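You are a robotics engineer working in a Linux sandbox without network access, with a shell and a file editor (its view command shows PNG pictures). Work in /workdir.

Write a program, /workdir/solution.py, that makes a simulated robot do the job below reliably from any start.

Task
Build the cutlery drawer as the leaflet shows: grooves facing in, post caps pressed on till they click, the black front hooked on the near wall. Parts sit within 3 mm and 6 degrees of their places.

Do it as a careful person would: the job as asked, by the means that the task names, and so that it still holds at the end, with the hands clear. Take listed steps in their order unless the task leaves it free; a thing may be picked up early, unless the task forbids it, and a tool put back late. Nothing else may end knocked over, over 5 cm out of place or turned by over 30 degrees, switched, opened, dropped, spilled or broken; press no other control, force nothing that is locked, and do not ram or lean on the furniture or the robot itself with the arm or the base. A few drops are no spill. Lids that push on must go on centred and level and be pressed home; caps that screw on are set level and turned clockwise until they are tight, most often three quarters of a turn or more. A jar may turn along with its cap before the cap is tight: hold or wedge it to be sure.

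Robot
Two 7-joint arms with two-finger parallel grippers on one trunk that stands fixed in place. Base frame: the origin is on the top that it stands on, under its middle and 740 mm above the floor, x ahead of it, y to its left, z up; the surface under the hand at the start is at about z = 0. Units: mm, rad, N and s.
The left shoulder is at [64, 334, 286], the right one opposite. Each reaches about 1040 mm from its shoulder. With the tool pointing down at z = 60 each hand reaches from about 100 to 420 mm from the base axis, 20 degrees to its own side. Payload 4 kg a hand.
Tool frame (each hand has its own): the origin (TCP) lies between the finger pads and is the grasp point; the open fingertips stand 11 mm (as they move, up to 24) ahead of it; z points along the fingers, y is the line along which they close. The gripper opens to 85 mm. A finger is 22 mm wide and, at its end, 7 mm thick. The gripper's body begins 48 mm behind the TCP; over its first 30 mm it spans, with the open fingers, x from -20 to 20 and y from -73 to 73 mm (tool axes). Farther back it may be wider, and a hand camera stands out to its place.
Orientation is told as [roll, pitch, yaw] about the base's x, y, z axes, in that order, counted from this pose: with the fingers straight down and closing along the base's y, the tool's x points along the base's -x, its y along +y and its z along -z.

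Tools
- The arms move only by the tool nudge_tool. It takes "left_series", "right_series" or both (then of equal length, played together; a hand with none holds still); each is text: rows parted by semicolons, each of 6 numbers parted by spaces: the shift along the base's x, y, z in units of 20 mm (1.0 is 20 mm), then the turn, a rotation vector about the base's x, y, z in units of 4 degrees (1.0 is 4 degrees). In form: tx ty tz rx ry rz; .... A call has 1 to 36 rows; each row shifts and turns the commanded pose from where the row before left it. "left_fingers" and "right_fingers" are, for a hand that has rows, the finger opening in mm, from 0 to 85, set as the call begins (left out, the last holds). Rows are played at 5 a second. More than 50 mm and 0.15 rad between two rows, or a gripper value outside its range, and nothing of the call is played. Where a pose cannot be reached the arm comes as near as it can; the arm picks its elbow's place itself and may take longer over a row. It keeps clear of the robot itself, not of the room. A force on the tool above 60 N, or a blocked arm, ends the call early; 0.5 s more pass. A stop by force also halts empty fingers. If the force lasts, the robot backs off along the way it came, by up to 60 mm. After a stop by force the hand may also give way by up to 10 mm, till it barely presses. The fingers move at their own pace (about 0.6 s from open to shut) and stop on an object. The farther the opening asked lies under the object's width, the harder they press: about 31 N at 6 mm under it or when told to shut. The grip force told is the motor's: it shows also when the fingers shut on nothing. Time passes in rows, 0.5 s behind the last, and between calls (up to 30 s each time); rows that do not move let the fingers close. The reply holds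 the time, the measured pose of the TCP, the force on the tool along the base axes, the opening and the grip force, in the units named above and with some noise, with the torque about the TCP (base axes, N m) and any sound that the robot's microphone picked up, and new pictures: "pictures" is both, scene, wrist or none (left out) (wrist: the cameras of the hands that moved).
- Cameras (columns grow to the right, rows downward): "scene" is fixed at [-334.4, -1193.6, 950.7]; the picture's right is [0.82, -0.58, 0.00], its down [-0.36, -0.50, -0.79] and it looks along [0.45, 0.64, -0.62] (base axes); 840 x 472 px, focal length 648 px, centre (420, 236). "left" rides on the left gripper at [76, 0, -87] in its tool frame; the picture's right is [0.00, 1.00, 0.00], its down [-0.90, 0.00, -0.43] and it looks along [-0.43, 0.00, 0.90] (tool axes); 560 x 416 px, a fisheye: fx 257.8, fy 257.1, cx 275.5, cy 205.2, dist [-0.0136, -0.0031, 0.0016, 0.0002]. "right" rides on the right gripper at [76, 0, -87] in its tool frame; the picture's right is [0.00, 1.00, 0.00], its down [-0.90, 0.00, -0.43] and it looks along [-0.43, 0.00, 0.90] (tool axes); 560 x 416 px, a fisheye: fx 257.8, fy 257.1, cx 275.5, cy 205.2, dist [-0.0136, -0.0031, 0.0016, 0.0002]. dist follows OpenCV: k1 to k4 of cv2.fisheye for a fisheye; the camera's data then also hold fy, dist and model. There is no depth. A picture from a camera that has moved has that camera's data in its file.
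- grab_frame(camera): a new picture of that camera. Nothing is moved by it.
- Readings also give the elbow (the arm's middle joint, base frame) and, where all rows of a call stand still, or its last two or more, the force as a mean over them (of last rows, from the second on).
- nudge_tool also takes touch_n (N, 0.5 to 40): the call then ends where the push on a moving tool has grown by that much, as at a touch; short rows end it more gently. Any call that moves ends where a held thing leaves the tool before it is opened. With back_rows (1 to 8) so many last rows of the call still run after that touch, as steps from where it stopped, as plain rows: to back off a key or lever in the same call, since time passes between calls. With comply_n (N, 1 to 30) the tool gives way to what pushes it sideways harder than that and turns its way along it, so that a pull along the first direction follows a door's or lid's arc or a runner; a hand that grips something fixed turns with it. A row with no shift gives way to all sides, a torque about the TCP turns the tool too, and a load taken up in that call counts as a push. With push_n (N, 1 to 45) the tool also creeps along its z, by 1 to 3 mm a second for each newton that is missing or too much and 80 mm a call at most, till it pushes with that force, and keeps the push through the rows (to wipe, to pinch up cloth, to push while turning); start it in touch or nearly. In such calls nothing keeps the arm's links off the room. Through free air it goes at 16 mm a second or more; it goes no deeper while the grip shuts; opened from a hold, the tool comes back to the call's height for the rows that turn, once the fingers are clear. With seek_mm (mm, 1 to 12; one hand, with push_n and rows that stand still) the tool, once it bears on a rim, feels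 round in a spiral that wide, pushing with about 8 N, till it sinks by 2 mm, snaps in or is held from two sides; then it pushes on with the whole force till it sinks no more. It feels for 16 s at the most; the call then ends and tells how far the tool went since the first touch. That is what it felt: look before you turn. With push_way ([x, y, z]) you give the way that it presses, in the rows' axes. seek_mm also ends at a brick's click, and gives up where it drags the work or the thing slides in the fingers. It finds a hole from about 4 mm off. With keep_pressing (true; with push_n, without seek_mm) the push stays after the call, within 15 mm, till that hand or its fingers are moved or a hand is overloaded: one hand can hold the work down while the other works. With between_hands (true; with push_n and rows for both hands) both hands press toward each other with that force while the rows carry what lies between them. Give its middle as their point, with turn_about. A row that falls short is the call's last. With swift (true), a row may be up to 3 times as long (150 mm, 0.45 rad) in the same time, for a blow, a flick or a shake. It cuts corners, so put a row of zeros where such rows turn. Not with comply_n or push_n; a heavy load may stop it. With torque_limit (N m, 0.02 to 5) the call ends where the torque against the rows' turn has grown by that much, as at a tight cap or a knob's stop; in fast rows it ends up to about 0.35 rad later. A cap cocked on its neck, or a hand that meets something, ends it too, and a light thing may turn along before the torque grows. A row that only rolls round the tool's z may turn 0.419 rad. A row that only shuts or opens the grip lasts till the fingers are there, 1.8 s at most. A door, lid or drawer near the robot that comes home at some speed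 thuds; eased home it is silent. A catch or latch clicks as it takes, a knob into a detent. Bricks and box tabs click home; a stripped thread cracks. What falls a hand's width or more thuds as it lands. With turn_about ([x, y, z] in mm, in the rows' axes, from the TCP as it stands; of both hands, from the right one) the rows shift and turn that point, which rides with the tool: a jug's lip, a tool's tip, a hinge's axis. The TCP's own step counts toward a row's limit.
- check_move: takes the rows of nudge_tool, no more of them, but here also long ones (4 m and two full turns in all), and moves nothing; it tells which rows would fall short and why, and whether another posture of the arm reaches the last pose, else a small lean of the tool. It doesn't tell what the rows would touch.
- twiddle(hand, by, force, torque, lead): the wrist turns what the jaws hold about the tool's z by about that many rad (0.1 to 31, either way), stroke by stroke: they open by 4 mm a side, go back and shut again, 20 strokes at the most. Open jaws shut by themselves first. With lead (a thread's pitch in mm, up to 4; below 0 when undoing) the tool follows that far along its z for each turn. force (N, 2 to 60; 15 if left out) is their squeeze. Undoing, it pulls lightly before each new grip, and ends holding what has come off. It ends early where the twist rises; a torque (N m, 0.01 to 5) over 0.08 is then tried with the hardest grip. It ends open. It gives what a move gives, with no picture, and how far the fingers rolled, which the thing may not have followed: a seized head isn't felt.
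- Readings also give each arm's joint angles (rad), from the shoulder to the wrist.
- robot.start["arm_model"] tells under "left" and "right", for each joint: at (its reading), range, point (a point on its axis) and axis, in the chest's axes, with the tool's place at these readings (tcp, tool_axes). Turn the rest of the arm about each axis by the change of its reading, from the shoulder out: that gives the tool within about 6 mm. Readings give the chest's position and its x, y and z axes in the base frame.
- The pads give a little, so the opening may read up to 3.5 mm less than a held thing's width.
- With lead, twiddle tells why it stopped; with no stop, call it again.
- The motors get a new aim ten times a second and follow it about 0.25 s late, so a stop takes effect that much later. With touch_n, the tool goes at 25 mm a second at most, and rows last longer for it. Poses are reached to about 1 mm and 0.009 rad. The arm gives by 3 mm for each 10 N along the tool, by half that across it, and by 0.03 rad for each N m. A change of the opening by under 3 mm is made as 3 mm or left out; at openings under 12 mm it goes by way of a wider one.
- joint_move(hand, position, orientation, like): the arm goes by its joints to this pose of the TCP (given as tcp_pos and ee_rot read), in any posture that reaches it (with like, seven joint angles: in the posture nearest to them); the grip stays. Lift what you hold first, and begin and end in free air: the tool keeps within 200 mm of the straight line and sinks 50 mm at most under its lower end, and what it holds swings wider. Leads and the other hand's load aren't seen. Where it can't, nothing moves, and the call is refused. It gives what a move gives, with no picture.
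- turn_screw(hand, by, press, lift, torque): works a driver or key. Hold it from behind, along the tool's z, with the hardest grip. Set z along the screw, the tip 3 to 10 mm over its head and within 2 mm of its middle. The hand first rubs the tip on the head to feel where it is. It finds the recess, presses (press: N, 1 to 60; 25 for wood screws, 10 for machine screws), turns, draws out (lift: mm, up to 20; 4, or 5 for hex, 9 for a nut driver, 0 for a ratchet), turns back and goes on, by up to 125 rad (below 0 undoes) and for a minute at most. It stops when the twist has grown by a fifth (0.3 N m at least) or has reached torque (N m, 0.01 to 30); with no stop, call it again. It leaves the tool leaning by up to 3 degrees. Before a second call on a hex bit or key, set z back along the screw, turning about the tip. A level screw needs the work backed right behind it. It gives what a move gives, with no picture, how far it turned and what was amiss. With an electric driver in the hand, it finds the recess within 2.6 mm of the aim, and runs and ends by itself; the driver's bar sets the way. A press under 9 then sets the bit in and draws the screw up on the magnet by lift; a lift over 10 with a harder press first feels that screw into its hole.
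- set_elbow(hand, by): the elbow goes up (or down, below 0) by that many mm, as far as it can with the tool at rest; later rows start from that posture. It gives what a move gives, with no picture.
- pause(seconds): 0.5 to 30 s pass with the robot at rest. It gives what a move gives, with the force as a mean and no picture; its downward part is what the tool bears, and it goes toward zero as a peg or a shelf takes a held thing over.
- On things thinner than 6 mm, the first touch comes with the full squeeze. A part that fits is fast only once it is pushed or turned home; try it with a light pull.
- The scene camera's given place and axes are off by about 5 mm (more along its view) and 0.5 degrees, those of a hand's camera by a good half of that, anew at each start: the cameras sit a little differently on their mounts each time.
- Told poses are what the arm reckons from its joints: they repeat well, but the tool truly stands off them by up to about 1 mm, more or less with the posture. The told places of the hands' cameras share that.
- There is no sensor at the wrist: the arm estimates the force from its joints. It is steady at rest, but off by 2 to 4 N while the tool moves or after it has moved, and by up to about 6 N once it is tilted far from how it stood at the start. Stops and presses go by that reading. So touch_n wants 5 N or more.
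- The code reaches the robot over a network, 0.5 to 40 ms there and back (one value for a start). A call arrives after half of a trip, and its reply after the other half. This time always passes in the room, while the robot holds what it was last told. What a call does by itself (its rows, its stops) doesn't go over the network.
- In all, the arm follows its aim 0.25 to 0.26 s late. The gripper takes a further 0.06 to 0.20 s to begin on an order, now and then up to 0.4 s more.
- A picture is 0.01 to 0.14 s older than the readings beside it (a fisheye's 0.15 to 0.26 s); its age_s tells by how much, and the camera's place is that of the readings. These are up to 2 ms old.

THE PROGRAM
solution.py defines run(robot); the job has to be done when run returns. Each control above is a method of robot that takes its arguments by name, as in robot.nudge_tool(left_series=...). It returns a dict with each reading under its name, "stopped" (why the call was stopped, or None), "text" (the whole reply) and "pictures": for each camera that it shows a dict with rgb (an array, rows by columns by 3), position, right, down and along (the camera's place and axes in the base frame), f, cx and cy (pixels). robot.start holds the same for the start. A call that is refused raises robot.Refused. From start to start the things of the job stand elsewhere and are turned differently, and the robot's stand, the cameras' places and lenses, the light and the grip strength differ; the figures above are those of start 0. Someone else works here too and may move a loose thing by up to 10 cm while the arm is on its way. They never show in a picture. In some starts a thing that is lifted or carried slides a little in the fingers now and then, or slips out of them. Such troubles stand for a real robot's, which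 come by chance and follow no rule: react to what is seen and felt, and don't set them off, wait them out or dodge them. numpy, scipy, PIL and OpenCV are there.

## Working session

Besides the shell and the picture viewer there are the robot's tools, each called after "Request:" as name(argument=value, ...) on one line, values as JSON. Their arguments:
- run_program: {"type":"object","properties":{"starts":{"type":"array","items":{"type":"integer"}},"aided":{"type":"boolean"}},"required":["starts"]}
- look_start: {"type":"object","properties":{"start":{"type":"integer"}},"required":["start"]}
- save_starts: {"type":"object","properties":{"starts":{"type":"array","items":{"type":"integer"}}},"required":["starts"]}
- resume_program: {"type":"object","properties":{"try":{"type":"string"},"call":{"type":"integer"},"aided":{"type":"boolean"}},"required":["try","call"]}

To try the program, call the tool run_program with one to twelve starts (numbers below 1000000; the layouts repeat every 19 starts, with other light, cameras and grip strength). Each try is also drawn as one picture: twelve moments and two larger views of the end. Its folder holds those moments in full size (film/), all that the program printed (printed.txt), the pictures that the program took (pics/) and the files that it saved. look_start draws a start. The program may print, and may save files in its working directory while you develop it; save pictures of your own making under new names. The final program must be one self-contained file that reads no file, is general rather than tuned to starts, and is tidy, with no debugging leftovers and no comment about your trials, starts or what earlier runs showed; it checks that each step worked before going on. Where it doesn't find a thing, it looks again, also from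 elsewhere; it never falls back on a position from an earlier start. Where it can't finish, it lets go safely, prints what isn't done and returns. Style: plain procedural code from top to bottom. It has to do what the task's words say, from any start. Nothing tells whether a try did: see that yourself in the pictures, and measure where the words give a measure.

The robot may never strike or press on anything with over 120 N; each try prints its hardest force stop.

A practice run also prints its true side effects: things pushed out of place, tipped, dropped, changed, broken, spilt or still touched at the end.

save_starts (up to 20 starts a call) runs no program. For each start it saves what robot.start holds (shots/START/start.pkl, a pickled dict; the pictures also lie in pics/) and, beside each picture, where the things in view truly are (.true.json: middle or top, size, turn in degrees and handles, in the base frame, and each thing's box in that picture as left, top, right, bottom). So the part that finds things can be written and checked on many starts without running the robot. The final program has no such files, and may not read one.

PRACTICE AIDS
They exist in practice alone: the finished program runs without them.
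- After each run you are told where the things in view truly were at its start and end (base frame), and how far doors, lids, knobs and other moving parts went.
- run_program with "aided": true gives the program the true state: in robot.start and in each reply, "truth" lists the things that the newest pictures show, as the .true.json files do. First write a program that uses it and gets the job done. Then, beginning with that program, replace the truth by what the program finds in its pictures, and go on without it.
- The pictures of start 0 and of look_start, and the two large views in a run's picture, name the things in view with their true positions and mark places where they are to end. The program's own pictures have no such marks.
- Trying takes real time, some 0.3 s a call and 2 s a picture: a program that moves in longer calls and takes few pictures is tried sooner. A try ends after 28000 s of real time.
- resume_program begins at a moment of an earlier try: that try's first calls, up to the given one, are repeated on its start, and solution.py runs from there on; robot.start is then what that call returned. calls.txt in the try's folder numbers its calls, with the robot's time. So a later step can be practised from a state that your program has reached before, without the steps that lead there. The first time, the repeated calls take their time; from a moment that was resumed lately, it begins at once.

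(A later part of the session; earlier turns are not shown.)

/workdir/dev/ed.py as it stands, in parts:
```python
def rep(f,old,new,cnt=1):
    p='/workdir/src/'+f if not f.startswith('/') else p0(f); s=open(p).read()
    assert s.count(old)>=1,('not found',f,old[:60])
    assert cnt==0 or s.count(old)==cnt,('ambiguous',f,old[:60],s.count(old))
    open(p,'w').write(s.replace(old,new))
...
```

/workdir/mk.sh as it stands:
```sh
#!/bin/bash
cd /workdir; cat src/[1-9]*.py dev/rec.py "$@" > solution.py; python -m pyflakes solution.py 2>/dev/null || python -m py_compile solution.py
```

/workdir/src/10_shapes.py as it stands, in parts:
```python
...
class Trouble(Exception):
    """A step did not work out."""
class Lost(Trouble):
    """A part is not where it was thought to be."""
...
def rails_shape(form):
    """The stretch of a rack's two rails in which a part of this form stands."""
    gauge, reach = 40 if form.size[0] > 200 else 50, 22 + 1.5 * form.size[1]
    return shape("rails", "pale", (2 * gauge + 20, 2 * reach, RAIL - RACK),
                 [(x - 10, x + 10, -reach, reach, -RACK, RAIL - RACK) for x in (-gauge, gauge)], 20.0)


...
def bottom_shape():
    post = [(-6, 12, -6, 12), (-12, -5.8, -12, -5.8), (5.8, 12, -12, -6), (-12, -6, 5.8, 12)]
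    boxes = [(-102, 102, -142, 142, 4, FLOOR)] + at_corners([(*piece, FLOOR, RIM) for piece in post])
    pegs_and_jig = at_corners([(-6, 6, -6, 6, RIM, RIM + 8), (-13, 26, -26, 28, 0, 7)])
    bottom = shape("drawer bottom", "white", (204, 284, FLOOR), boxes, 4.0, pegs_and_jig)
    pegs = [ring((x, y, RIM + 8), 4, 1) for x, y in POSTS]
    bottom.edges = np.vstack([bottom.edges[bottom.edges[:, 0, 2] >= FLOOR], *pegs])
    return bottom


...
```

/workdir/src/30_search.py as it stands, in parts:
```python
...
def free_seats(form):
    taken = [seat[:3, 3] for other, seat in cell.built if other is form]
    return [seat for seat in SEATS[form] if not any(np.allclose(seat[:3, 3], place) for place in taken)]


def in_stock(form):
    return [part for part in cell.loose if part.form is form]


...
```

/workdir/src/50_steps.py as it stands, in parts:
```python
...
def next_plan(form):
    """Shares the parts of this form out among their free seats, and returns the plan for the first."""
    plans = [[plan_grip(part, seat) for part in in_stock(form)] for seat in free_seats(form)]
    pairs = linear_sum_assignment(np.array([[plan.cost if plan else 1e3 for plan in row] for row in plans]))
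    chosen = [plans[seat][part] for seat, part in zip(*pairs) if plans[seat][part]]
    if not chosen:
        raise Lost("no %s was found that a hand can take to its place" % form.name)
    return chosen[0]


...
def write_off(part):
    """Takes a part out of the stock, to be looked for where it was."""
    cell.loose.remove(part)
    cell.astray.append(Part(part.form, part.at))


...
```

```bash
cd /workdir; cat src/60_fallen.py
```

```text
# ---------------------------------------------------------------- finding a part that has fallen

SHADES = {  # the further tints of a part's shaded sides
    "pale": ["shaded pale"], "brown": ["shaded brown", "deep brown"], "teal": ["shaded teal", "deep teal"],
    "black": ["dark"], "grey": []}
LIKELY, SURE = 0.87, 0.96  # scores of a fit
TELLTALES = {  # lines and patches that look uneven only if the part lies the way round that is supposed
    LONG_DIVIDER: [(x - 9, x + 9, y, y, 33, 33) for x in GROOVES for y in (-3.3, 3.3)],
    CROSS_DIVIDER: [(-9, 9, y, y, 7, 11) for y in (-3.3, 3.3)],
    BIN: [(-35, 35, -23, 23, 56.3, 56.3)],
    CAP: [(-6, 6, -6, 6, -0.3, -0.3)],
    FRONT: [(-20, 20, -35.3, -35.3, 28, 52)] + [(x - 25, x + 25, 30.3, 30.3, 58, 58) for x in (-105, 105)]}


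def unexplained(view, form):
    """How much each pixel has the form's colour, and whether it counts: not where the hand or a known thing may be the cause."""
    clear = np.zeros(view.rgb.shape[:2], np.uint8)
    cv2.circle(clear[2:-2], (clear.shape[1] // 2, clear.shape[0] // 2), clear.shape[1] // 2 - 12, 1, -1)
    things = [(other.bulk[int(other is BOTTOM):], at) for other, at in scenery() if form is not BIN or other is BIN]
    things += [([(-48, 48, -48, 48, 0, 150)], pose(*place[:2])) for place in [*cell.shoulder.values(), (0, 0)]]
    for boxes, at in things + [(view.outline, view.tool)]:
        for box in boxes:
            pixels = project(view, apply(at, box_points([box + np.tile((-1.5, 1.5), 3)], 25)))
            cv2.fillConvexPoly(clear, cv2.convexHull(pixels.round().astype(np.int32)), 0)
    colour = np.max([likeness(view, tint) for tint in [form.colour] + SHADES[form.colour]], 0)
    return np.dstack([colour * clear, clear])


def colour_fit(form, maps, turns, middles):
    """For poses, as rotations and middles: how much more of the form's colour lies within its outline than round it."""
    half = form.size / 2 - 1.5 * (form is CAP) * np.array([1, 1, 0])
    edges = shape("", "", form.size, [np.c_[-half, half].ravel()], 30.0).edges
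    within = np.random.default_rng(0).uniform(-1, 1, (48, 3)) * half
    points = np.vstack([within, edges[:, 0] + 3 * (edges[:, 2] + edges[:, 3])])
    points = np.einsum("nij,pj->npi", turns, points) + middles[:, None]
    inner, outer = np.array([0.3, 1]) * 6 * len(maps), np.array([0.3, 1]) * 2 * len(maps)
    for view, image in maps:
        eye = np.einsum("nji,nj->ni", turns, view.camera[:3, 3] - middles)
        facing = np.einsum("pkj,npj->npk", edges[:, 2:], eye[:, None] - edges[:, 0]) > 0
        values = sample(image, project(view, points))
        inner = inner + values[:, :48].sum(1)
        outer = outer + (values[:, 48:] * (facing[..., :1] != facing[..., 1:])).sum(1)
    sunk = np.maximum(np.abs(turns[:, 2]) @ half - middles[:, 2] - 1, 0)
    return inner[:, 0] / inner[:, 1] - outer[:, 0] / outer[:, 1] - 0.03 * sunk


def hot_spots(form, maps, centre, reach, avoid):
    """Points over the workplace near a centre that have the form's colour in all views, unlike their surroundings."""
    count = int(3 * np.prod(reach)) + 30000
    cloud = centre * (1, 1, 0) + np.random.default_rng(0).uniform((-1, -1, 0), (1, 1, 1), (count, 3)) * (*reach, 110)
    cloud = cloud[inside(WORKPLACE, apply(np.linalg.inv(cell.drawer), cloud), 20)]
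    for place in avoid:
        cloud = cloud[np.linalg.norm(cloud[:, :2] - place[:2], axis=1) > 40 + form.size[0] / 2]
    if not len(cloud):
        raise Lost("the %s is not on its part of the bench" % form.name)
    heat = np.zeros(len(cloud))
    for view, image in maps:
        colour = image[..., 0] + 0.3 * (1 - image[..., 1])
        heat += sample(colour - cv2.GaussianBlur(colour, (0, 0), form.size[2] / 2), project(view, cloud))
    return cloud[np.argsort(-heat)[:1000]]


def colour_maps(form, views):
    return [(view, unexplained(view, form)) for view in views]


def likely_poses(form, maps, centre, reach, avoid=(), level=False):
    """The poses, turned anyhow or lying level, in which a part near the centre best explains the colours in the views."""
    chance, half = np.random.default_rng(0), form.size / 2
    middles = np.tile(hot_spots(form, maps, centre, reach, avoid), (5, 1))
    angles = Rotation.random(len(middles), random_state=0).as_euler("xyz")
    if level:
        angles[:, :2] = np.round(angles[:, :2] / (np.pi / 2)) * np.pi / 2
    turns = Rotation.from_euler("xyz", angles).as_matrix()
    best = np.argsort(-colour_fit(form, maps, turns, middles))[:48]
    turns, middles = turns[best], middles[best]
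    levers = np.hypot(np.roll(half, 1), np.roll(half, 2))
    for step, size in enumerate(np.geomspace(min(14, half[0] / 2), 0.4, 24)):
        moves = chance.normal(0, size, (len(middles), 30, 6)) * (chance.random((len(middles), 30, 6)) < 0.5)
        moves[:, 0] = 0
        moves[:, :10, 0] *= half[0] / half[2]  # a long part may be far out along its length
        moves[..., 3:] *= (np.abs(turns[:, None, 2]) if level else 1) / levers
        tried = turns[:, None] @ Rotation.from_rotvec(moves[..., 3:].reshape(-1, 3)).as_matrix().reshape(-1, 30, 3, 3)
        places = middles[:, None] + np.einsum("nij,nkj->nki", turns, moves[..., :3])
        scores = colour_fit(form, maps, tried.reshape(-1, 3, 3), places.reshape(-1, 3)).reshape(-1, 30)
        kept = np.argsort(-scores.max(1))[:max(6, 48 - 4 * step)]
        turns, middles = (values[kept, scores[kept].argmax(1)] for values in (tried, places))
    poses = np.tile(np.eye(4), (len(turns), 1, 1))
    poses[:, :3, :3], poses[:, :3, 3] = turns, middles
    trace("colour", np.round(np.sort(scores.max(1))[::-1][:6], 2), np.round(middles[0]), np.round(np.arcsin(turns[0][2].clip(-1, 1)) / DEG))
    return [Part(form, at @ pose(z=-half[2]), score) for at, score in zip(poses, scores[kept].max(1))]


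def middle_of(part):
    return apply(part.at, (0, 0, part.form.size[2] / 2))


def turned_over(form, at, rx=0.0, ry=0.0, rz=0.0):
    """The pose turned about the part's middle."""
    return at @ pose(0, 0, form.size[2] / 2, rx, ry, rz) @ pose(z=-form.size[2] / 2)


def lookalikes(form, at):
    """The poses in which the form has the same outline."""
    if form is BIN:
        return [turned_over(form, at, rx=k * np.pi / 2) for k in range(4)]
    return [at] + [turned_over(form, at, *np.pi * axis) for axis in np.eye(3)[:1 if form is CAP else 3]]


def lowest(form, at):
    points = form.edges[:, 0] if form is CAP else box_points(form.bulk, 300)
    return apply(at, points)[:, 2].min()


def levelled(form, at):
    """The pose set level where it nearly is, and not under the bench."""
    up, half = at[2, :3], form.size / 2
    flat = unit(up * (np.abs(up) * np.hypot(half, half[np.abs(up).argmax()]) > 3))
    at = turned_over(form, at, *np.cross(flat, up))
    return raised(at, max(0, -lowest(form, at)))


def unevenness(form, at, views):
    """How uneven the form's telltales look in this pose: above 0 if it is the right way round."""
    found = []
    for view, box in itertools.product(views, TELLTALES.get(form, ())):
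        points = apply(at, box_points([box], 2))
        points = points[visible(view, points, scenery() + [(form, at)])]
        if len(points) > 15:
            shades = np.log(sample(view.rgb, project(view, points)) / cell.white[view.hand] + 0.05)
            found.append(min(shades.std(0).mean(), 0.3) - 0.1)
    return sum(found) / (len(found) + 1)


def fit_anyhow(form, at, maps):
    """Fits a part's edges to the views, however it lies. Returns it, with how well it fits as its score."""
    views, others, half = [view for view, _ in maps], scenery(), form.size / 2
    spread = np.r_[2, 2, 2, 2 / np.hypot(np.roll(half, 1), np.roll(half, 2))]
    spread[3:] *= (3, 3, 0) if form is CAP else 1

    def placed(values):
        return at @ pose(*values[:3]) @ turned_over(form, np.eye(4), *values[3:])

    values, _, found = settle(lambda v: [(view, form, placed(v), others) for view in views], np.zeros(6), spread,
                              (10, 6, 3, 2) if form is BIN else (5, 3, 2))
    part = Part(form, placed(values))
    points = apply(part.at, box_points(form.boxes, 8))
    sunk = sum(inside(other.boxes, apply(np.linalg.inv(place), points), -2.5).mean() for other, place in others)
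    colour = colour_fit(form, maps, part.at[None, :3, :3], middle_of(part)[None])[0]
    part.score = found.sum() / (len(found) + 10) + colour / 2 + 0.03 * min(lowest(form, part.at) + 2, 0) - 3 * sunk
    trace("fit", np.round(middle_of(part)), np.round(np.arcsin(part.at[2, :3]) / DEG), round(found.mean(), 2), len(found), colour, unevenness(form, part.at, views), sunk, lowest(form, part.at), part.score)
    return part


def look_round(centre, radius, height, angles):
    """Views of a place from round about, with the camera on the far side of the hand."""
    stands = [(nearest_hand(centre), apply(pose(*centre, rz=angle), (radius, 0, 0)), height, angle + np.arange(-2, 3) * 0.6)
              for angle in angles]
    return look_about(stands)


def pin_down(form, views, middle, up):
    """The part that lies anyhow near a point, fitted to close views by its colour and then by its edges.
    Where the views do not tell which way round it is, its z is taken to be nearest to up."""
    def best_of(poses):
        return max((fit_anyhow(form, at, maps) for at in poses), key=lambda part: part.score)

    maps, poses = colour_maps(form, views), []
    for level in (False, True):
        rough = likely_poses(form, maps, middle, 20 + form.size[[0, 0]] / 3, level=level)
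        poses += [find.at for find in rough[:2 if form is BIN else 5] if find.score > rough[0].score - 0.1]
    if form is CAP:
        rests = [pose()] + [pose(rz=k * np.pi / 4) @ pose(ry=np.pi / 2) for k in range(4)]
        poses += [pose(*middle_of(rough[0])) @ rest @ pose(z=-form.size[2] / 2) for rest in rests]
    part = best_of([same for at in poses for same in (lookalikes(form, at) if form is BIN else [at])])
    if form in RAILS:  # colours tell least how a board is rolled about its long edges
        part = best_of([part.at @ pose(z=edge, rx=roll * DEG) @ pose(z=-edge)
                        for edge in (0, form.size[2]) for roll in range(-30, 31, 10)])
    part = max((fit_anyhow(form, at, maps) for at in lookalikes(form, part.at)),
               key=lambda way: way.score + 2 * unevenness(form, way.at, views) + 0.06 * way.at[:3, 2] @ up)
    trace("located", form.name, np.round(middle_of(part), 1), np.round(np.arcsin(part.at[2, :3]) / DEG), part.score, rough[0].score)
    return part


def places_to_look(lost):
    """Where a lost part was seen last, if it was, and then the places round there that have its colour."""
    middle, tried = middle_of(lost), []
    if lost.score:
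        yield middle
    maps = colour_maps(lost.form, look_round(middle, 60, 250, np.arange(4) * np.pi / 2))
    for _ in range(3):
        tried.append(middle_of(likely_poses(lost.form, maps, middle, (230, 230), tried)[0]))
        yield tried[-1]


def locate(lost):
    """Finds a part that may lie anyhow near where it was last known."""
    form, finds = lost.form, []
    radius = 55 if form in (CAP, BIN) else 25 + form.size[0] / 8
    for middle in places_to_look(lost):
        for turn in range(2):
            angles = np.arange(1, 8, 2) * np.pi / 4 + len(finds) * np.pi / 6
            views = look_round(middle, radius, 125 + middle[2] / 2 + form.size[0] / 6, angles)
            finds.append(pin_down(form, views, middle, lost.at[:3, 2]))
            centred, middle = np.linalg.norm((middle_of(finds[-1]) - middle)[:2]) < radius, middle_of(finds[-1])
            if finds[-1].score > SURE and centred:
                break
        if max(find.score for find in finds) > SURE:
            break
    part = max(finds, key=lambda part: part.score)
    if part.score < LIKELY:
        raise Lost("the %s is not found where it was lost" % form.name)
    if form.cuts and part.at[2, 2] < 0:  # a wall is the same either way up
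        part.at = turned_over(form, part.at, ry=np.pi)
    return Part(form, levelled(form, part.at), part.score)


# ---------------------------------------------------------------- standing a fallen part up

def pinch_planes(form):
    """Planes between opposite faces that the fingers can pinch: the pose of each, its half sizes and the width."""
    length, thickness, height = form.size
    planes = [(pose(z=height / 2), length / 2, height / 2, thickness),
              (pose(z=height / 2, rx=np.pi / 2), length / 2, thickness / 2, height)]
    if form is CAP:
        planes[:1] = [(pose(z=height / 2, rz=turn * DEG), 4, height / 2, thickness) for turn in range(0, 180, 15)]
    if form is FRONT:  # or by its handle
        planes.append((pose(0, -30, 40, rx=np.pi / 2), 40, 5, 10))
    if form is BIN:  # or lengthwise, or by one of its walls
        planes.append((pose(z=height / 2, rz=np.pi / 2), thickness / 2, height / 2, length))
        planes += [(pose(0, side * 26.4, height / 2), length / 2, height / 2, 2.2) for side in (-1, 1)]
        planes += [(pose(side * 38.4, 0, height / 2, rz=np.pi / 2), thickness / 2, height / 2, 2.2) for side in (-1, 1)]
    return planes


@cache
def pinches(form):
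    """All grips that leave the hand clear of the part itself: cost, the tool's pose in the part's frame and width."""
    found, own = [], [(form, np.eye(4))]
    for plane, half_x, half_z, width in pinch_planes(form):
        offsets = (0, -28, 28, -45, 45) if half_x > 60 else (0, -18, 18) if half_x > 30 else (0,)
        points = hand_points(min(85, width + 18))
        for offset, angle, depth, side in itertools.product(offsets, np.arange(0, 360, 15) * DEG, (22, 15, 8.5, 5), (0, np.pi)):
            out = min(half_x / (abs(np.sin(angle)) + 1e-9), half_z / (abs(np.cos(angle)) + 1e-9))
            tips = plane @ pose(offset, ry=angle) @ pose(z=out - depth, rz=side)
            lever = abs(apply(tips, (0, 0, depth / 2))[0])
            grip = tips @ DOWN @ pose(z=-finger_lead(width))
            if lever < 50 and depth < 2 * out + 12 and has_room(grip, points, own, 0.5, -np.inf):
                found.append(((22 - depth) / 8 + lever / 18 + max(0, width - 67) / 4 + 2 * (width < 3), grip, width))
    return sorted(found, key=lambda pinch: pinch[0])


def has_room(tool, points, things, margin=2.0, bench=-3.0):
    """Whether the points of a hand that comes along its own axis to this pose keep clear of the bench and the things."""
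    points = np.concatenate([apply(tool @ pose(z=-back), points) for back in (0, 6, 17, 30, 45)])
    return points[:, 2].min() > bench and not any(
        inside(form.bulk, apply(np.linalg.inv(at), points[points[:, 2] < 130]), margin).any()
        for form, at in things if np.linalg.norm(at[:2, 3] - tool[:2, 3]) < 350)


def slant(tool):
    """The cost of holding the tool at a slant, and infinite where that is too flat."""
    lean = lean_of(tool @ DOWN)
    return (lean / (35 * DEG)) ** 2 if lean < 64 * DEG else np.inf


def accessible(plan, at):
    """Whether the hand has the reach and the room to come to a part in this pose, and to lift it."""
    tool, points, things = at @ plan.grip, hand_points(plan.wide), scenery(plan.part)
    start = backed(tool, 45)
    return (has_room(tool, points, things) and not bumps(start, points, things + [(plan.form, at)])
            and all(np.isfinite(easy(plan.hand, stop, points)) for stop in (tool, start, raised(tool, 125), raised(start, 80))))


def takes(part, to_stand=False):
    """The plans by which a hand can take a part as it lies, the best first."""
    plans, hull = [], hand_points(45)[::11]
    for (cost, grip, width), hand in itertools.product(pinches(part.form), HANDS):
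        tool = part.at @ grip
        cost += slant(tool) + (slant(grip) if to_stand else 0)
        if cost < np.inf:
            cost += easy(hand, tool, hull) + 3 * sum(alike(tool, other) for other in cell.shunned)
            plans.append(SimpleNamespace(cost=cost, part=part, form=part.form, hand=hand, grip=grip, width=width,
                                         wide=min(85, width + 18)))
    for plan in sorted((plan for plan in plans if plan.cost < np.inf), key=lambda plan: plan.cost):
        if has_room(part.at @ plan.grip, hand_points(plan.width), scenery(part), 0.0, -0.7) and accessible(plan, part.at):
            yield plan


def gap_between(first, second):
    """How far two parts are apart, seen from above."""
    clouds = [apply(part.at, box_points(part.form.bulk[:1], 25))[:, :2] for part in (first, second)]
    return cKDTree(clouds[0]).query(clouds[1])[0].min()


def free_places(form, rest):
    """Poses, each with a cost, in which the form could be set down in this attitude: in a rack or on the bare bench."""
    taken = cKDTree(np.concatenate([apply(at, box_points(hull_of(other.bulk), 12))[:, :2] for other, at in scenery()]))
    rest, found = raised(rest, -lowest(form, rest)), []
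    footprint = apply(rest, box_points(form.bulk, 20))
    for x, y, yaw in itertools.product(range(-280, 81, 45), range(-520, 456, 65), range(0, 360, 30)):
        local = pose(x, y, rz=yaw * DEG)
        place = cell.drawer @ local
        room = min(50, taken.query(apply(place, footprint)[:, :2], distance_upper_bound=50)[0].min())
        reach = min(np.linalg.norm(place[:2, 3] - shoulder[:2]) for shoulder in cell.shoulder.values())
        if room > 18 and inside(WORKPLACE, apply(local, footprint)).all():
            found.append((2 + (50 - room) / 15 + abs(reach - 400) / 80, place @ rest))
    for slot in cell.slots:
        if slot.form is form and lean_of(rest) < DEG and not any(overlaps(slot, part.form, part.at) for part in cell.loose):
            found += [(0, slot.at), (0, slot.at @ HALF_TURN)]
    return [(cost, at) for cost, at in found if all(gap_between(Part(form, at), part) > 70 for part in cell.astray)]


def place_for(plan, places, usable):
    """The easiest of the places to which the plan's hand can bring the part and that is usable afterwards, or None."""
    hull = np.concatenate([hand_points(plan.wide)[::11], apply(np.linalg.inv(plan.grip), box_points(plan.form.bulk, 40))])
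    costs = [cost + easy(plan.hand, at @ plan.grip, hull) + np.linalg.norm((at - plan.part.at)[:2, 3]) / 600 for cost, at in places]
    fitting = (places[k][1] for k in np.argsort(costs) if costs[k] < np.inf and accessible(plan, places[k][1]))
    return next((at for at in itertools.islice(fitting, 6) if usable(Part(plan.form, at))), None)


def meeting_pose(giver, taker):
    """A pose of the part in mid-air at which both hands can have their grips on it, or None."""
    left, right = sorted((giver, taker), key=lambda plan: plan.hand)
    up, across = -unit(left.grip[:3, 2] + right.grip[:3, 2]), unit(right.grip[:3, 2] - left.grip[:3, 2])
    frame = pose(*(left.grip[:3, 3] + right.grip[:3, 3]) / 2)
    frame[:3, :3] = np.c_[np.cross(across, up), across, up]
    hull = np.concatenate([hand_points(85)[::11], apply(np.linalg.inv(giver.grip), box_points(giver.form.bulk, 40))])
    poses = [pose(x, y, z, rz=yaw * DEG) @ pose(ry=pitch * DEG) @ np.linalg.inv(frame) for x, y, z, yaw, pitch
             in itertools.product((300, 360, 240), (0, -90, 90), (180, 240), (0, -25, 25), (0, -20))]
    costs = [sum(easy(plan.hand, backed(at @ plan.grip, by), hull if plan is giver and not by else hull[:60])
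                 for plan in (giver, taker) for by in (0, 110)) + (np.inf if lowest(giver.form, at) < 115 else at[2, 3] / 200)
             for at in poses]
    return poses[np.argmin(costs)] if np.isfinite(min(costs)) else None


def takers(giver):
    """The plans by which the other hand can take the part over, from above its top, the best first."""
    form, other = giver.form, HANDS[giver.hand == "left"]
    first = cKDTree(np.concatenate([apply(giver.grip, hand_points(width)) for width in (giver.width, giver.wide)]))
    for cost, grip, width in pinches(form):
        if cost < 3.5 and grip[2, 2] < -0.8 and -0.45 < grip[:3, 2] @ giver.grip[:3, 2] < 0.35 and width < 70:
            if all(apart(first, apply(backed(grip, by), hand_points(width + 30)), 14) for by in (0, 30)):
                yield SimpleNamespace(part=giver.part, form=form, hand=other, grip=grip, width=width, wide=width + 30)


def can_be_fitted(part):
    return any(plan_grip(part, seat) for seat in free_seats(part.form))


def plan_standing(part, plans=None):
    """The plan, with its target, by which one hand stands the part up, or None."""
    for plan in itertools.islice(plans or takes(part, to_stand=True), 6):
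        plan.target = place_for(plan, free_places(part.form, np.eye(4)), can_be_fitted)
        if plan.target is not None:
            return plan
    return None


def plan_upright(part):
    """Plans for one hand, or for one and then the other, that stand the part up, or None."""
    direct = plan_standing(part)
    if direct:
        return [direct]
    for giver in itertools.islice(takes(part), 0 if part.form is CAP else 25):
        for taker in itertools.islice(takers(giver), 4):
            giver.target = meeting_pose(giver, taker)
            if giver.target is not None and plan_standing(part, [taker]):
                return [giver, taker]
    return None


def rests(part, upside_down=False):
    """The plans that can lay the part on its side, or on its top, each with that attitude."""
    for plan, sign in itertools.product(itertools.islice(takes(part), 400), (1, -1)):
        across, along = plan.grip[:3, 1], plan.grip[:3, 2]
        side = np.cross((0, 0, 1), across) if abs(across[2]) < 0.1 else np.eye(3)[np.abs(along).argmax()]
        up, rest = sign * (np.eye(3)[2] if upside_down else side), np.eye(4)
        rest[:3, :3] = np.cross(across, up), across, up
        steady = upside_down or part.form in (BIN, CAP) or (part.form in BOARDS and abs(up[1]) > 0.5)
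        if steady and up[2] < 0.5 and abs(up @ across) < 0.1 and -up @ along > np.cos(50 * DEG):
            yield plan, rest


def plan_rescue(part):
    """Plans that stand the part up, or else lay it better for that, or None."""
    plans = plan_upright(part)
    if plans:
        return plans
    for upside_down, usable in ((False, plan_upright), (True, lambda laid: plan_upright(laid) or any(rests(laid)))):
        for plan, rest in itertools.islice(rests(part, upside_down), 8):
            plan.target = place_for(plan, free_places(part.form, rest), usable)
            if plan.target is not None:
                return [plan]
    return None


def overhangs(other, part):
    points = apply(between(other.at, part.at), box_points(part.form.boxes, 5))
    return inside(other.form.bulk - (0, 0, 0, 0, 100, 0), points, -2).any()


def plan_clearing(part):
    """The plan that moves the nearest neighbour of a fallen part out of the way."""
    for other in sorted(cell.loose, key=lambda other: gap_between(other, part) - 50 * overhangs(other, part)):
        plan = gap_between(other, part) < 70 and plan_standing(other)
        if plan:
            return [plan]
    raise Trouble("no hand can stand the fallen %s up" % part.form.name)


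def reach_in(plan):
    """Moves the open hand along its own axis to a part. Returns whether it got there; if not, it has drawn back."""
    hand, start, tool = plan.hand, cell.aim[plan.hand], plan.part.at @ plan.grip
    if not glide(hand, tool, 4, touch_n=7):
        return True
    there = between(measured(hand), tool)[2, 3] < 4  # the fingertips may touch what the part lies on
    glide(hand, backed(measured(hand), 1) if there else start, 10)
    return there


def lift_fallen(load):
    hand, tool = load.hand, load.part.at @ load.grip
    cell.shunned.append(tool)  # should this fail, another grip is tried
    travel(hand, backed(tool, 45), fingers=load.wide)
    if not reach_in(load):
        raise Trouble("the fingers met something on their way to the fallen %s" % load.form.name)
    close_on(load)
    if carry(load, steps(cell.aim[hand], raised(tool, 25), 5), touch_n=12):
        raise Trouble("the fallen %s is stuck" % load.form.name)
    carry(load, steps(cell.aim[hand], raised(tool, 110), 25))


def hand_over(giver, taker):
    """Passes the load from one hand to the other in mid-air."""
    transport(giver, giver.target)
    taker.part = Part(giver.form, measured(giver.hand) @ giver.held)
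    travel(taker.hand, backed(taker.part.at @ taker.grip, 80), fingers=taker.wide, alone=False)
    if reach_in(taker):
        close_on(taker)
    cell.load, free = (taker, giver) if cell.load is taker and holds(taker) else (giver, taker)
    let_go(free, 90)
    park(free.hand, alone=False)
    if free is taker:
        raise Trouble("the other hand did not get hold of the %s" % giver.form.name)
    taker.origin = taker.target


def retrieve():
    """Finds the part that last went astray. If it neither stands nor sits in its seat, it is stood up."""
    part = locate(cell.astray.pop())
    form, upright, at = part.form, lean_of(part.at) < 5 * DEG, between(cell.drawer, part.at)
    seats = [seat for seat in free_seats(form) if upright and np.linalg.norm(seat[:3, 3] - at[:3, 3]) < 3]
    if seats:
        cell.built.append((form, seats[0]))
    elif upright and abs(part.at[2, 3] - footing(part)) < 3.5 and can_be_fitted(part):
        cell.loose.append(Part(form, pose(*part.at[:3, 3], rz=heading(part.at))))
    else:
        plans = not any(overhangs(other, part) for other in cell.loose) and plan_rescue(part)
        cell.astray.append(part)
        plans = plans or plan_clearing(part)
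        for plan in plans: trace("rescue", plan.form.name, plan.hand, plan.width, np.round(unpose(plan.grip), 2), np.round(unpose(plan.target), 2))
        lift_fallen(plans[0])
        if plans[1:]:
            hand_over(*plans)
        set_down(plans[-1], plans[-1].target)
        cell.astray.append(Part(plans[-1].form, plans[-1].target, 1.0))
```

```bash
cd /workdir; cat dev/ed.py; cat dev/fake.py | head -80; cat /tmp/f.py | head -40; cat dev/drop.py
```

```text
def rep(f,old,new,cnt=1):
    p='/workdir/src/'+f if not f.startswith('/') else p0(f); s=open(p).read()
    assert s.count(old)>=1,('not found',f,old[:60])
    assert cnt==0 or s.count(old)==cnt,('ambiguous',f,old[:60],s.count(old))
    open(p,'w').write(s.replace(old,new))
def p0(f): return f
def between_rep(f,a,b,new):
    p='/workdir/src/'+f; s=open(p).read(); i=s.index(a); j=s.index(b,i+1) if b else len(s)
    open(p,'w').write(s[:i]+new+s[j:])
S,V,F,A,T='10_shapes.py','20_vision.py','30_search.py','40_arms.py','50_steps.py'
# kinematic stub: checks planning and routes on all layouts
exec(open('/workdir/dev/ds.py').read())
import json
def trace(*a):
    if a[0]=='TROUBLE': OUT.append('!!%s'%a[1])
def layout(k):
    th={}
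    for f in glob.glob(f'/workdir/shots/{k}/pics/*.true.json'):
        for t in json.load(open(f))['things']: th[t['name'],tuple(t['centre'])]=t
    for run in RUNS:
        if run.endswith('start%d'%k):
            for t in truth(run)['things']:
                if not any(n==t['name'] and np.linalg.norm(np.subtract(c,t['centre']))<110*(n in('long drawer wall',))*0+5 for n,c in th) and t['name'] in('post cap','drawer bin'): th[t['name'],tuple(t['centre'])]=t
    D=(340,-280) if k in (0,2,3,7,8,15,18) else (340,220) if k==5 else (390,170)
    things=[(FORM[t['name']],true_pose(t)) for t in th.values() if t['name'] in FORM and t['name'] in('post cap','drawer bin')]
    P=pose(*D)
    things+=[(LONG_WALL,P@pose(x,325,4,rz=np.pi/2)) for x in(-50,5)]+[(LONG_DIVIDER,P@pose(60,325,4,rz=np.pi/2)),(FRONT,P@pose(-131.5,325,4,rz=-np.pi/2))]
    things+=[(SHORT_WALL,P@pose(-80,y,4)) for y in(-200,-244)]+[(CROSS_DIVIDER,P@pose(-80,y,4)) for y in(-288,-332,-376)]
    return P,things
class Fake:
    Refused=RuntimeError
    def __init__(s,k):
        s.start=pickle.load(open(f'/workdir/shots/{k}/start.pkl','rb')); s.r={a:b for a,b in s.start.items() if a!='pictures'}; s.rows=0
    def set_elbow(s,hand,by): s.r[hand+'_elbow']=posture(hand,measured(hand))[0]; return {**s.r,'stopped':None}
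    def nudge_tool(s,**o):
        for h in HANDS:
            if h+'_series' not in o: continue
            T=measured(h); j=s.r[h+'_joint angles'][6]*cell.twist_sign[h]; tw=posture(h,T)[3]
            j=tw+2*np.pi*np.round((j-tw)/2/np.pi)
            for row in o[h+'_series'].split(';'):
                v=np.array(row.split(),float); s.rows+=1
                assert np.linalg.norm(v[:3])*20<=50 and np.linalg.norm(v[3:])*4*DEG<=0.15,row
                T[:3,3]+=v[:3]*20; T[:3,:3]=pose(0,0,0,*(v[3:]*4*DEG))[:3,:3]@T[:3,:3]
                t2=posture(h,T)[3]; j+=wrap(t2-tw); tw=t2
                if abs(j)>3.03: OUT.append('!!twist%.2f'%j)
            s.r[h+'_tcp_pos']=T[:3,3]; s.r[h+'_ee_rot']=Rotation.from_matrix(T[:3,:3]@np.diag([-1,1,-1])).as_euler('xyz')
            s.r[h+'_elbow']=posture(h,T)[0]; s.r[h+'_joint angles']=[0]*6+[j*cell.twist_sign[h]]; s.rows+=2.5
            if h+'_fingers' in o:
                w=o[h+'_fingers']; s.r[h+'_width']=max(w,PLAN[0].width) if PLAN else w
        return {**s.r,'stopped':None,'text':'snap','pictures':{}}
PLAN=[]; OUT=[]
_pick=pick_up
def pick_up(load):
    PLAN[:]=[load]; g=load.grip
    OUT.append('%s%s%d'%(load.hand[0],'p' if load.width<3 else '',round(np.arccos(-g[2,2])/DEG))); _pick(load)
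def look(hand): return SimpleNamespace(hand=hand,tool=measured(hand))
def find_near(part,view): return True
def sight_load(load,view): pass
def sag(load,view): return 0.0
def sight_drawer(view,others): return assembly(cell.drawer)
def seen_seated(view,form,seat): return True
def spot_drawer(view): return 1,WORLD[0]
def calibrate(hand,views): cell.drawer_for[hand]=cell.drawer
def leaflet_edge(views): return LEAF
def take_stock(views,origin,extent): cell.loose=[Part(f,a) for f,a in WORLD[1]] if not cell.built else cell.loose
LEAF=([0],[125])
def simulate(k,world=None):
    global WORLD
    WORLD=list(world or layout(k)); OUT.clear(); PLAN.clear()
    things=WORLD[1]
    for f,n,xy in((CAP,4,[(-170,-60),(-170,0),(-170,60),(-170,110)]),(BIN,2,[(50,-300),(50,-400)])):
        for p in xy[sum(g is f for g,_ in things):]: things.append((f,WORLD[0]@pose(*p))); OUT.append('+')
    r=Fake(k); t0=time.time(); run(r); print(k,' '.join(OUT),'| t %d cpu %d'%(r.rows/5,time.time()-t0),flush=True)
if __name__=='__main__':
    for k in map(int,sys.argv[1:]): simulate(k)
import sys
K=sys.argv[1:]; sys.argv=sys.argv[:1]
exec(open('/workdir/dev/fake.py').read().replace("if __name__=='__main__':","if False:"))
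for k in map(int,K):
    try: simulate(k)
    except AttributeError: print(k,OUT,[(f.name[:7],np.round(a[:2,3]).tolist()) for f,a in WORLD[1] if f in (CAP,BIN,FRONT)],np.round(WORLD[0][:2,3]))
import collections
cell.loose=[Part(f,a) for f,a in WORLD[1] if f is FRONT or (f is CAP and abs(a[1,3]-29)<3)]; part=in_stock(CAP)[0]; print(np.round(part.at[:3,3]),[np.round((cell.drawer@s)[:3,3]) for s in free_seats(CAP)],cell.shoulder)
def why(hand,tool,points):
    elbow, wrist, bend, twist = posture(hand, tool); span = np.linalg.norm(wrist - cell.shoulder[hand])
    if not 252<span<727: return 'span'
    if not .25<bend<1.9: return 'bend'
    if abs(twist)>2.8: return 'twist'
    P=apply(tool,points)
    for other, shoulder in cell.shoulder.items():
        room = np.where(P[:, 2] < 120, 54, 66 if other == hand else 80)
        if (np.linalg.norm(P[:, :2] - shoulder[:2], axis=1) < room).any(): return 'base'+other[0]
    if np.linalg.norm(np.linspace(elbow, wrist, 6)[:, :2], axis=1).min()<100: return 'mast'
    return None if np.isfinite(strain(hand,tool,points)) else 'other'
for hand in HANDS:
    C=collections.Counter(); pts=hand_points(40)
    for cost,grip,w in grips(CAP):
        take=part.at@grip
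        r=[why(hand,t,pts) for t in [raised(take,u) for u in (0,25,85)]+[lookout(part,grip)]]
        r=next(('%s%d'%(x,i) for i,x in enumerate(r) if x),None) or ('bump' if bumps(take,pts,scenery()) else 'ok')
        if r=='ok':
            r='ok put:'+str(any(all(np.isfinite(easy(hand,raised(cell.drawer@s@pose(rz=k*np.pi/6)@grip,u),pts)) for u in(0,25,85)) and not bumps(cell.drawer@s@pose(rz=k*np.pi/6)@grip,pts,scenery(part)) for s in free_seats(CAP) for k in range(12)))+' tilt %d'%round(lean_of(take@DOWN)/DEG)
        C[r]+=1
    print(hand,dict(C))
print('drawer frame',np.round(between(cell.drawer,part.at)[:3,3]), heading(cell.drawer))
for k,(f,a) in enumerate(scenery()):
    if f is not CAP and np.linalg.norm(a[:2,3]-part.at[:2,3])<200: print(f.name,np.round(between(cell.drawer,a)[:3,3]),sum(bumps(part.at@g,hand_points(40),[(f,a)]) for c,g,w in grips(CAP)))
cell.loose.remove(part); t0=time.process_time()
R=plan_rescue(part); print('rescue',R and [(p.hand,p.width,np.round(unpose(between(DOWN,p.grip)),2),np.round(p.target[:3,3])) for p in R],time.process_time()-t0)

# ---- development only: lets go of loads on purpose, early in the transport
_RNG = [None]; _DONE = set(); LIMIT = 1450
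DROP_P = {LONG_WALL: 0.4, SHORT_WALL: 0.5, LONG_DIVIDER: 0.7, CROSS_DIVIDER: 0.6, BIN: 0.5, CAP: 0.4, FRONT: 1.0}
def _drop(load):
    rng = _RNG[0]
    here = cell.aim[load.hand]; way = (cell.drawer @ load.seat)[:3, 3] - (here @ load.held)[:3, 3]
    f = max(0, rng.uniform(-0.15, 0.6 if load.form in (CAP, BIN) else 0.45)); up = 0 if f == 0 else max(0, 108 - (here @ load.held)[2, 3])
    glide(load.hand, raised(here, up))
    glide(load.hand, pose(way[0] * f, way[1] * f, up) @ here @ pose(*rng.normal(0, 2, 2), 0, *rng.normal(0, 0.05, 3)))
    trace('!DROP', load.form.name, np.round((cell.aim[load.hand] @ load.held)[:3, 3]))
    play(load.hand, [cell.aim[load.hand]] * 3, min(85, load.width + 8))
    if load.width > 70: play(load.hand, [cell.aim[load.hand]] * 3, 60)
    raise Trouble('dropped on purpose')
_take_aim = take_aim
def take_aim(load):
    if len(cell.built) not in _DONE:
        _DONE.add(len(cell.built))
        if _RNG[0].random() < DROP_P[load.form]: _drop(load)
    return _take_aim(load)
class _Over(Exception): pass
_command = command
def command(control, **arguments):
    if cell.reading['time_s'] > LIMIT: raise _Over()
    return _command(control, **arguments)
def _drills(forms):
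    for form in itertools.cycle(forms):
        log('=====', 'drill', form.name, cell.reading['time_s'], 'cpu', round(_tm.process_time()))
        trouble, dropped = None, False
        for attempt in range(6):
            try:
                recover(form, trouble, attempt)
                if dropped: break
                load = approach(form); pick_up(load); dropped = True; _drop(load)
            except Trouble as error:
                trace('TROUBLE', error); trouble = error
        else:
            trace('!GAVE UP'); cell.astray = []
def run(robot):
    seed = int(np.asarray(robot.start['pictures']['left']['rgb']).astype(np.int64).sum()); _RNG[0] = np.random.default_rng(seed)
    mode = MODES[seed % len(MODES)]; trace('!MODE', mode, _os.getcwd())
    wake(robot)
    try:
        survey()
        if mode == 'late':
            for form in (LONG_WALL, SHORT_WALL): DROP_P[form] = 0
        if mode == 'end':
            for form in BOARDS: DROP_P[form] = 0
            DROP_P[BIN] = 0.5; DROP_P[CAP] = 0.5; DROP_P[FRONT] = 0.7
        if mode in ('walls', 'late', 'end'):
            for form in SEATS:
                while free_seats(form): fit_part(form)
        elif mode == 'small': _drills([CAP, BIN])
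        elif mode == 'front':
            DROP_P[LONG_WALL] = 0; fit_part(LONG_WALL); fit_part(LONG_WALL); _drills([FRONT])
    except Trouble as trouble: print('Not done:', trouble)
    except _Over: print('time is up')
MODES = ['end']
```

```bash
cd /workdir; cat > /tmp/e.py <<'EOF'
exec(open('/workdir/dev/ed.py').read())
rep(S,"gauge, reach = 40 if form.size[0] > 200 else 50, 22 + 1.5 * form.size[1]",
 "gauge, reach = (50, 25) if form.size[0] < 200 else (40, 25 if form.size[1] < 10 else 38)")
rep(S,"(-13, 26, -26, 28, 0, 7)","(-13, 28, -28, 28, 0, 10)")
rep(T,'''    if not chosen:
        raise Lost("no %s was found that a hand can take to its place" % form.name)
    return chosen[0]''','''    if chosen:
        return chosen[0]
    if len(in_stock(form)) < len(free_seats(form)):
        raise Lost("a %s is missing" % form.name)
    write_off(in_stock(form)[0])  # to be stood up somewhere else
    raise Trouble("no hand can take the %s straight to its place" % form.name)''')
rep('60_fallen.py',"(0, -18, 18) if half_x > 30 else (0,)","(0, -18, 18) if half_x > 30 else (0, -5, 5)")
EOF
python /tmp/e.py; ./mk.sh; export OMP_NUM_THREADS=1; (python dev/fake.py 0 1 2 3 4 5 6 7 8 9 > /tmp/a.txt 2>&1 &  python dev/fake.py 10 11 12 13 14 15 17 18 16 > /tmp/b.txt 2>&1; wait); cat /tmp/a.txt /tmp/b.txt | cut -c1-220
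```

```text
0 r0 l0 r5 r0 r0 r9 r9 r9 r0 r0 l9 r24 l5 r24 l0 | t 635 cpu 22
1 l0 l0 l0 l0 l0 l9 l9 l9 l0 r0 l9 r0 r5 r0 l0 | t 607 cpu 24
2 r0 l0 r5 r0 r0 r9 r9 r9 r0 r0 l16 r24 l9 r16 l0 | t 633 cpu 16
3 r0 l0 r5 r0 r0 r9 r9 r9 r0 r0 l16 r24 l5 r24 l0 | t 631 cpu 15
4 l0 l0 l0 l0 l0 l9 l9 l9 l0 l9 l0 r0 r9 r0 l0 | t 588 cpu 24
5 l0 l5 l0 l0 l0 l9 l9 l9 lp24 l0 l16 r0 r24 r0 l5 | t 588 cpu 18
6 l0 l0 l0 l0 l0 l9 l9 l9 l0 l0 l5 r0 r5 r0 l0 | t 587 cpu 26
7 r0 l0 r5 r0 r0 r9 r9 r9 r0 r0 l5 r16 l9 l24 l0 | t 633 cpu 15
8 r0 l0 r5 r0 r0 r9 r9 r9 r0 r0 l16 r32 l0 r16 l0 | t 627 cpu 23
9 l0 l0 l0 l0 l0 l9 l9 l9 l0 r0 l0 r0 r9 r0 l0 | t 610 cpu 26
10 l0 l0 l0 l0 l0 l9 l9 l9 l0 r0 l16 r0 r5 r0 l0 | t 607 cpu 25
11 l0 l0 l0 l0 l0 l9 l9 l9 r0 r0 l0 r0 r5 r0 l0 | t 611 cpu 30
12 l0 l0 l0 l0 l0 l9 l9 l9 l0 r0 l0 r0 r16 r0 l0 | t 598 cpu 23
13 l0 l0 l0 l0 l0 l9 l9 l9 l0 r0 l5 r0 r9 r0 l0 | t 602 cpu 26
14 l0 l0 l0 l0 l0 l9 l9 l9 l0 r0 l5 r0 r9 r0 l0 | t 604 cpu 25
15 r0 l0 r5 r0 r0 r9 r9 r9 r0 r0 l5 r9 l0 r24 l0 | t 635 cpu 19
17 l0 l0 l0 l0 l0 l9 l9 l9 l0 r0 l5 r0 r0 r0 l0 | t 608 cpu 27
18 r0 l0 r5 r0 r0 r9 r9 r9 r0 r0 l9 r9 l16 r16 l0 | t 631 cpu 19
16 l0 l0 l0 l0 l0 l9 l9 l9 l0 r0 l24 r0 r9 r0 l0 | t 607 cpu 50
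```

```bash
cd /workdir; ./mk.sh dev/drop.py; cat dev/rec.py | head -70
```

```text
# ======== development harness (not part of the final program) ========
import pickle as _pk, time as _tm, os as _os, re as _re, sys as _sys
_make_view = make_view
_N = [0]
def _load():
    l = getattr(cell, 'load', None)
    return l and {**vars(l), 'form': FORMS.index(l.form), 'part': l.part.at}
def _state():
    return dict(mount=dict(cell.mount), drawer=cell.drawer, white=dict(getattr(cell, 'white', {})), aim=dict(cell.aim), parked=dict(cell.parked),
                built=[(FORMS.index(f), l) for f, l in getattr(cell, 'built', [])], loose=[(FORMS.index(p.form), p.at) for p in getattr(cell, 'loose', [])],
                slots=[(FORMS.index(p.form), p.at) for p in cell.slots], astray2=[(FORMS.index(p.form), p.at) for p in cell.astray], leaflets=cell.leaflets, drawer_for=dict(cell.drawer_for), shoulder=cell.shoulder, twist_sign=cell.twist_sign, load=_load())
_TN = {'long wall': 'long drawer wall', 'short wall': 'short drawer wall', 'long divider': 'long divider', 'cross divider': 'cross divider', 'bin': 'drawer bin', 'post cap': 'post cap', 'front': 'hook-on drawer front'}
def make_view(hand, picture, tool, width):
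    _N[0] += 1
    ok, png = cv2.imencode('.png', np.asarray(picture['rgb']))
    f = _sys._getframe(2)
    if f.f_back.f_code.co_name == 'look_about': f = f.f_back.f_back
    truth = cell.reading.get('truth')
    _pk.dump(dict(hand=hand, picture={**{k: v for k, v in picture.items() if k != 'rgb'}, 'png': png}, tool=tool, width=width,
                  mount=cell.mount[hand], drawer=cell.drawer, tag=f.f_code.co_name, t=cell.reading['time_s'], state=_state(), truth=truth), open('v%03d.pkl' % _N[0], 'wb'))
    note_ = ''
    l = getattr(cell, 'load', None)
    if truth and l:
        c = apply(tool @ l.held, (0, 0, l.form.size[2] / 2))
        near = [t for t in truth if t.get('name') == _TN[l.form.name] and 'centre' in t]
        if near:
            t = min(near, key=lambda t: np.linalg.norm(np.array(t['centre']) - c))
            note_ = 'true-est %s tilt %s foot %s' % (np.round((np.array(t['centre']) - c) @ (tool @ l.held)[:3, :3], 1), t.get('tilt'), t.get('foot_top_z'))
    log('  view', _N[0], f.f_code.co_name, note_)
    v = _make_view(hand, picture, tool, width); v.n = _N[0]
    return v
_LOG = open('log.txt', 'w')
def log(*a): print(*a, file=_LOG); _LOG.flush()
def trace(*a): log('#', *[round(float(x), 2) if isinstance(x, (float, np.floating)) else x for x in a])
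np.set_printoptions(suppress=True, linewidth=200)
_play = play
def play(hand, poses, fingers=None, **options):
    want = poses[-1]
    r = _play(hand, poses, fingers, **options)
    m = measured(hand); R = cell.reading
    extra = [l for l in R['text'].split('\n') if l.strip() and not l.startswith(('left', 'right', 'time', 'chest', 'truth'))]
    log('  %5.1f' % R['time_s'], hand[0], len(poses), 'to', np.round(want[:3, 3], 1), 'err', np.round(m[:3, 3] - want[:3, 3], 1), np.round(unpose(m @ np.linalg.inv(want))[3:] / DEG, 1),
        'F', R[hand + '_ft_force'], 'M', R[hand + '_moment'], 'w', R[hand + '_width'], 'E', int(np.linalg.norm(np.array(R[hand + '_elbow']) - posture(hand, m)[0])), 'J', *np.round(R[hand + '_joint angles'], 1), options or '', [e.split('; the commanded')[0][:200] for e in extra[:6]] or '')
    return r
_fit_part = fit_part
def fit_part(form):
    log('=====', len(cell.built), form.name, cell.reading['time_s'], 'cpu', round(_tm.process_time()))
    _pk.dump(_state(), open('s%02d.pkl' % len(cell.built), 'wb'))
    return _fit_part(form)
_locate = locate
def locate(lost):
    form, place = lost.form, middle_of(lost)
    try:
        part = _locate(lost); place = middle_of(part)
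    finally:
        near = [t for t in cell.reading.get('truth') or [] if t.get('name') == _TN[form.name] and 'centre' in t]
        for t in sorted(near, key=lambda t: np.linalg.norm(np.array(t['centre'])[:2] - place[:2]))[:1]:
            trace('truly', t['centre'], 'tilt', t.get('tilt'), 'yaw', t.get('yaw'), t.get('foot_top_z'))
    return part
```

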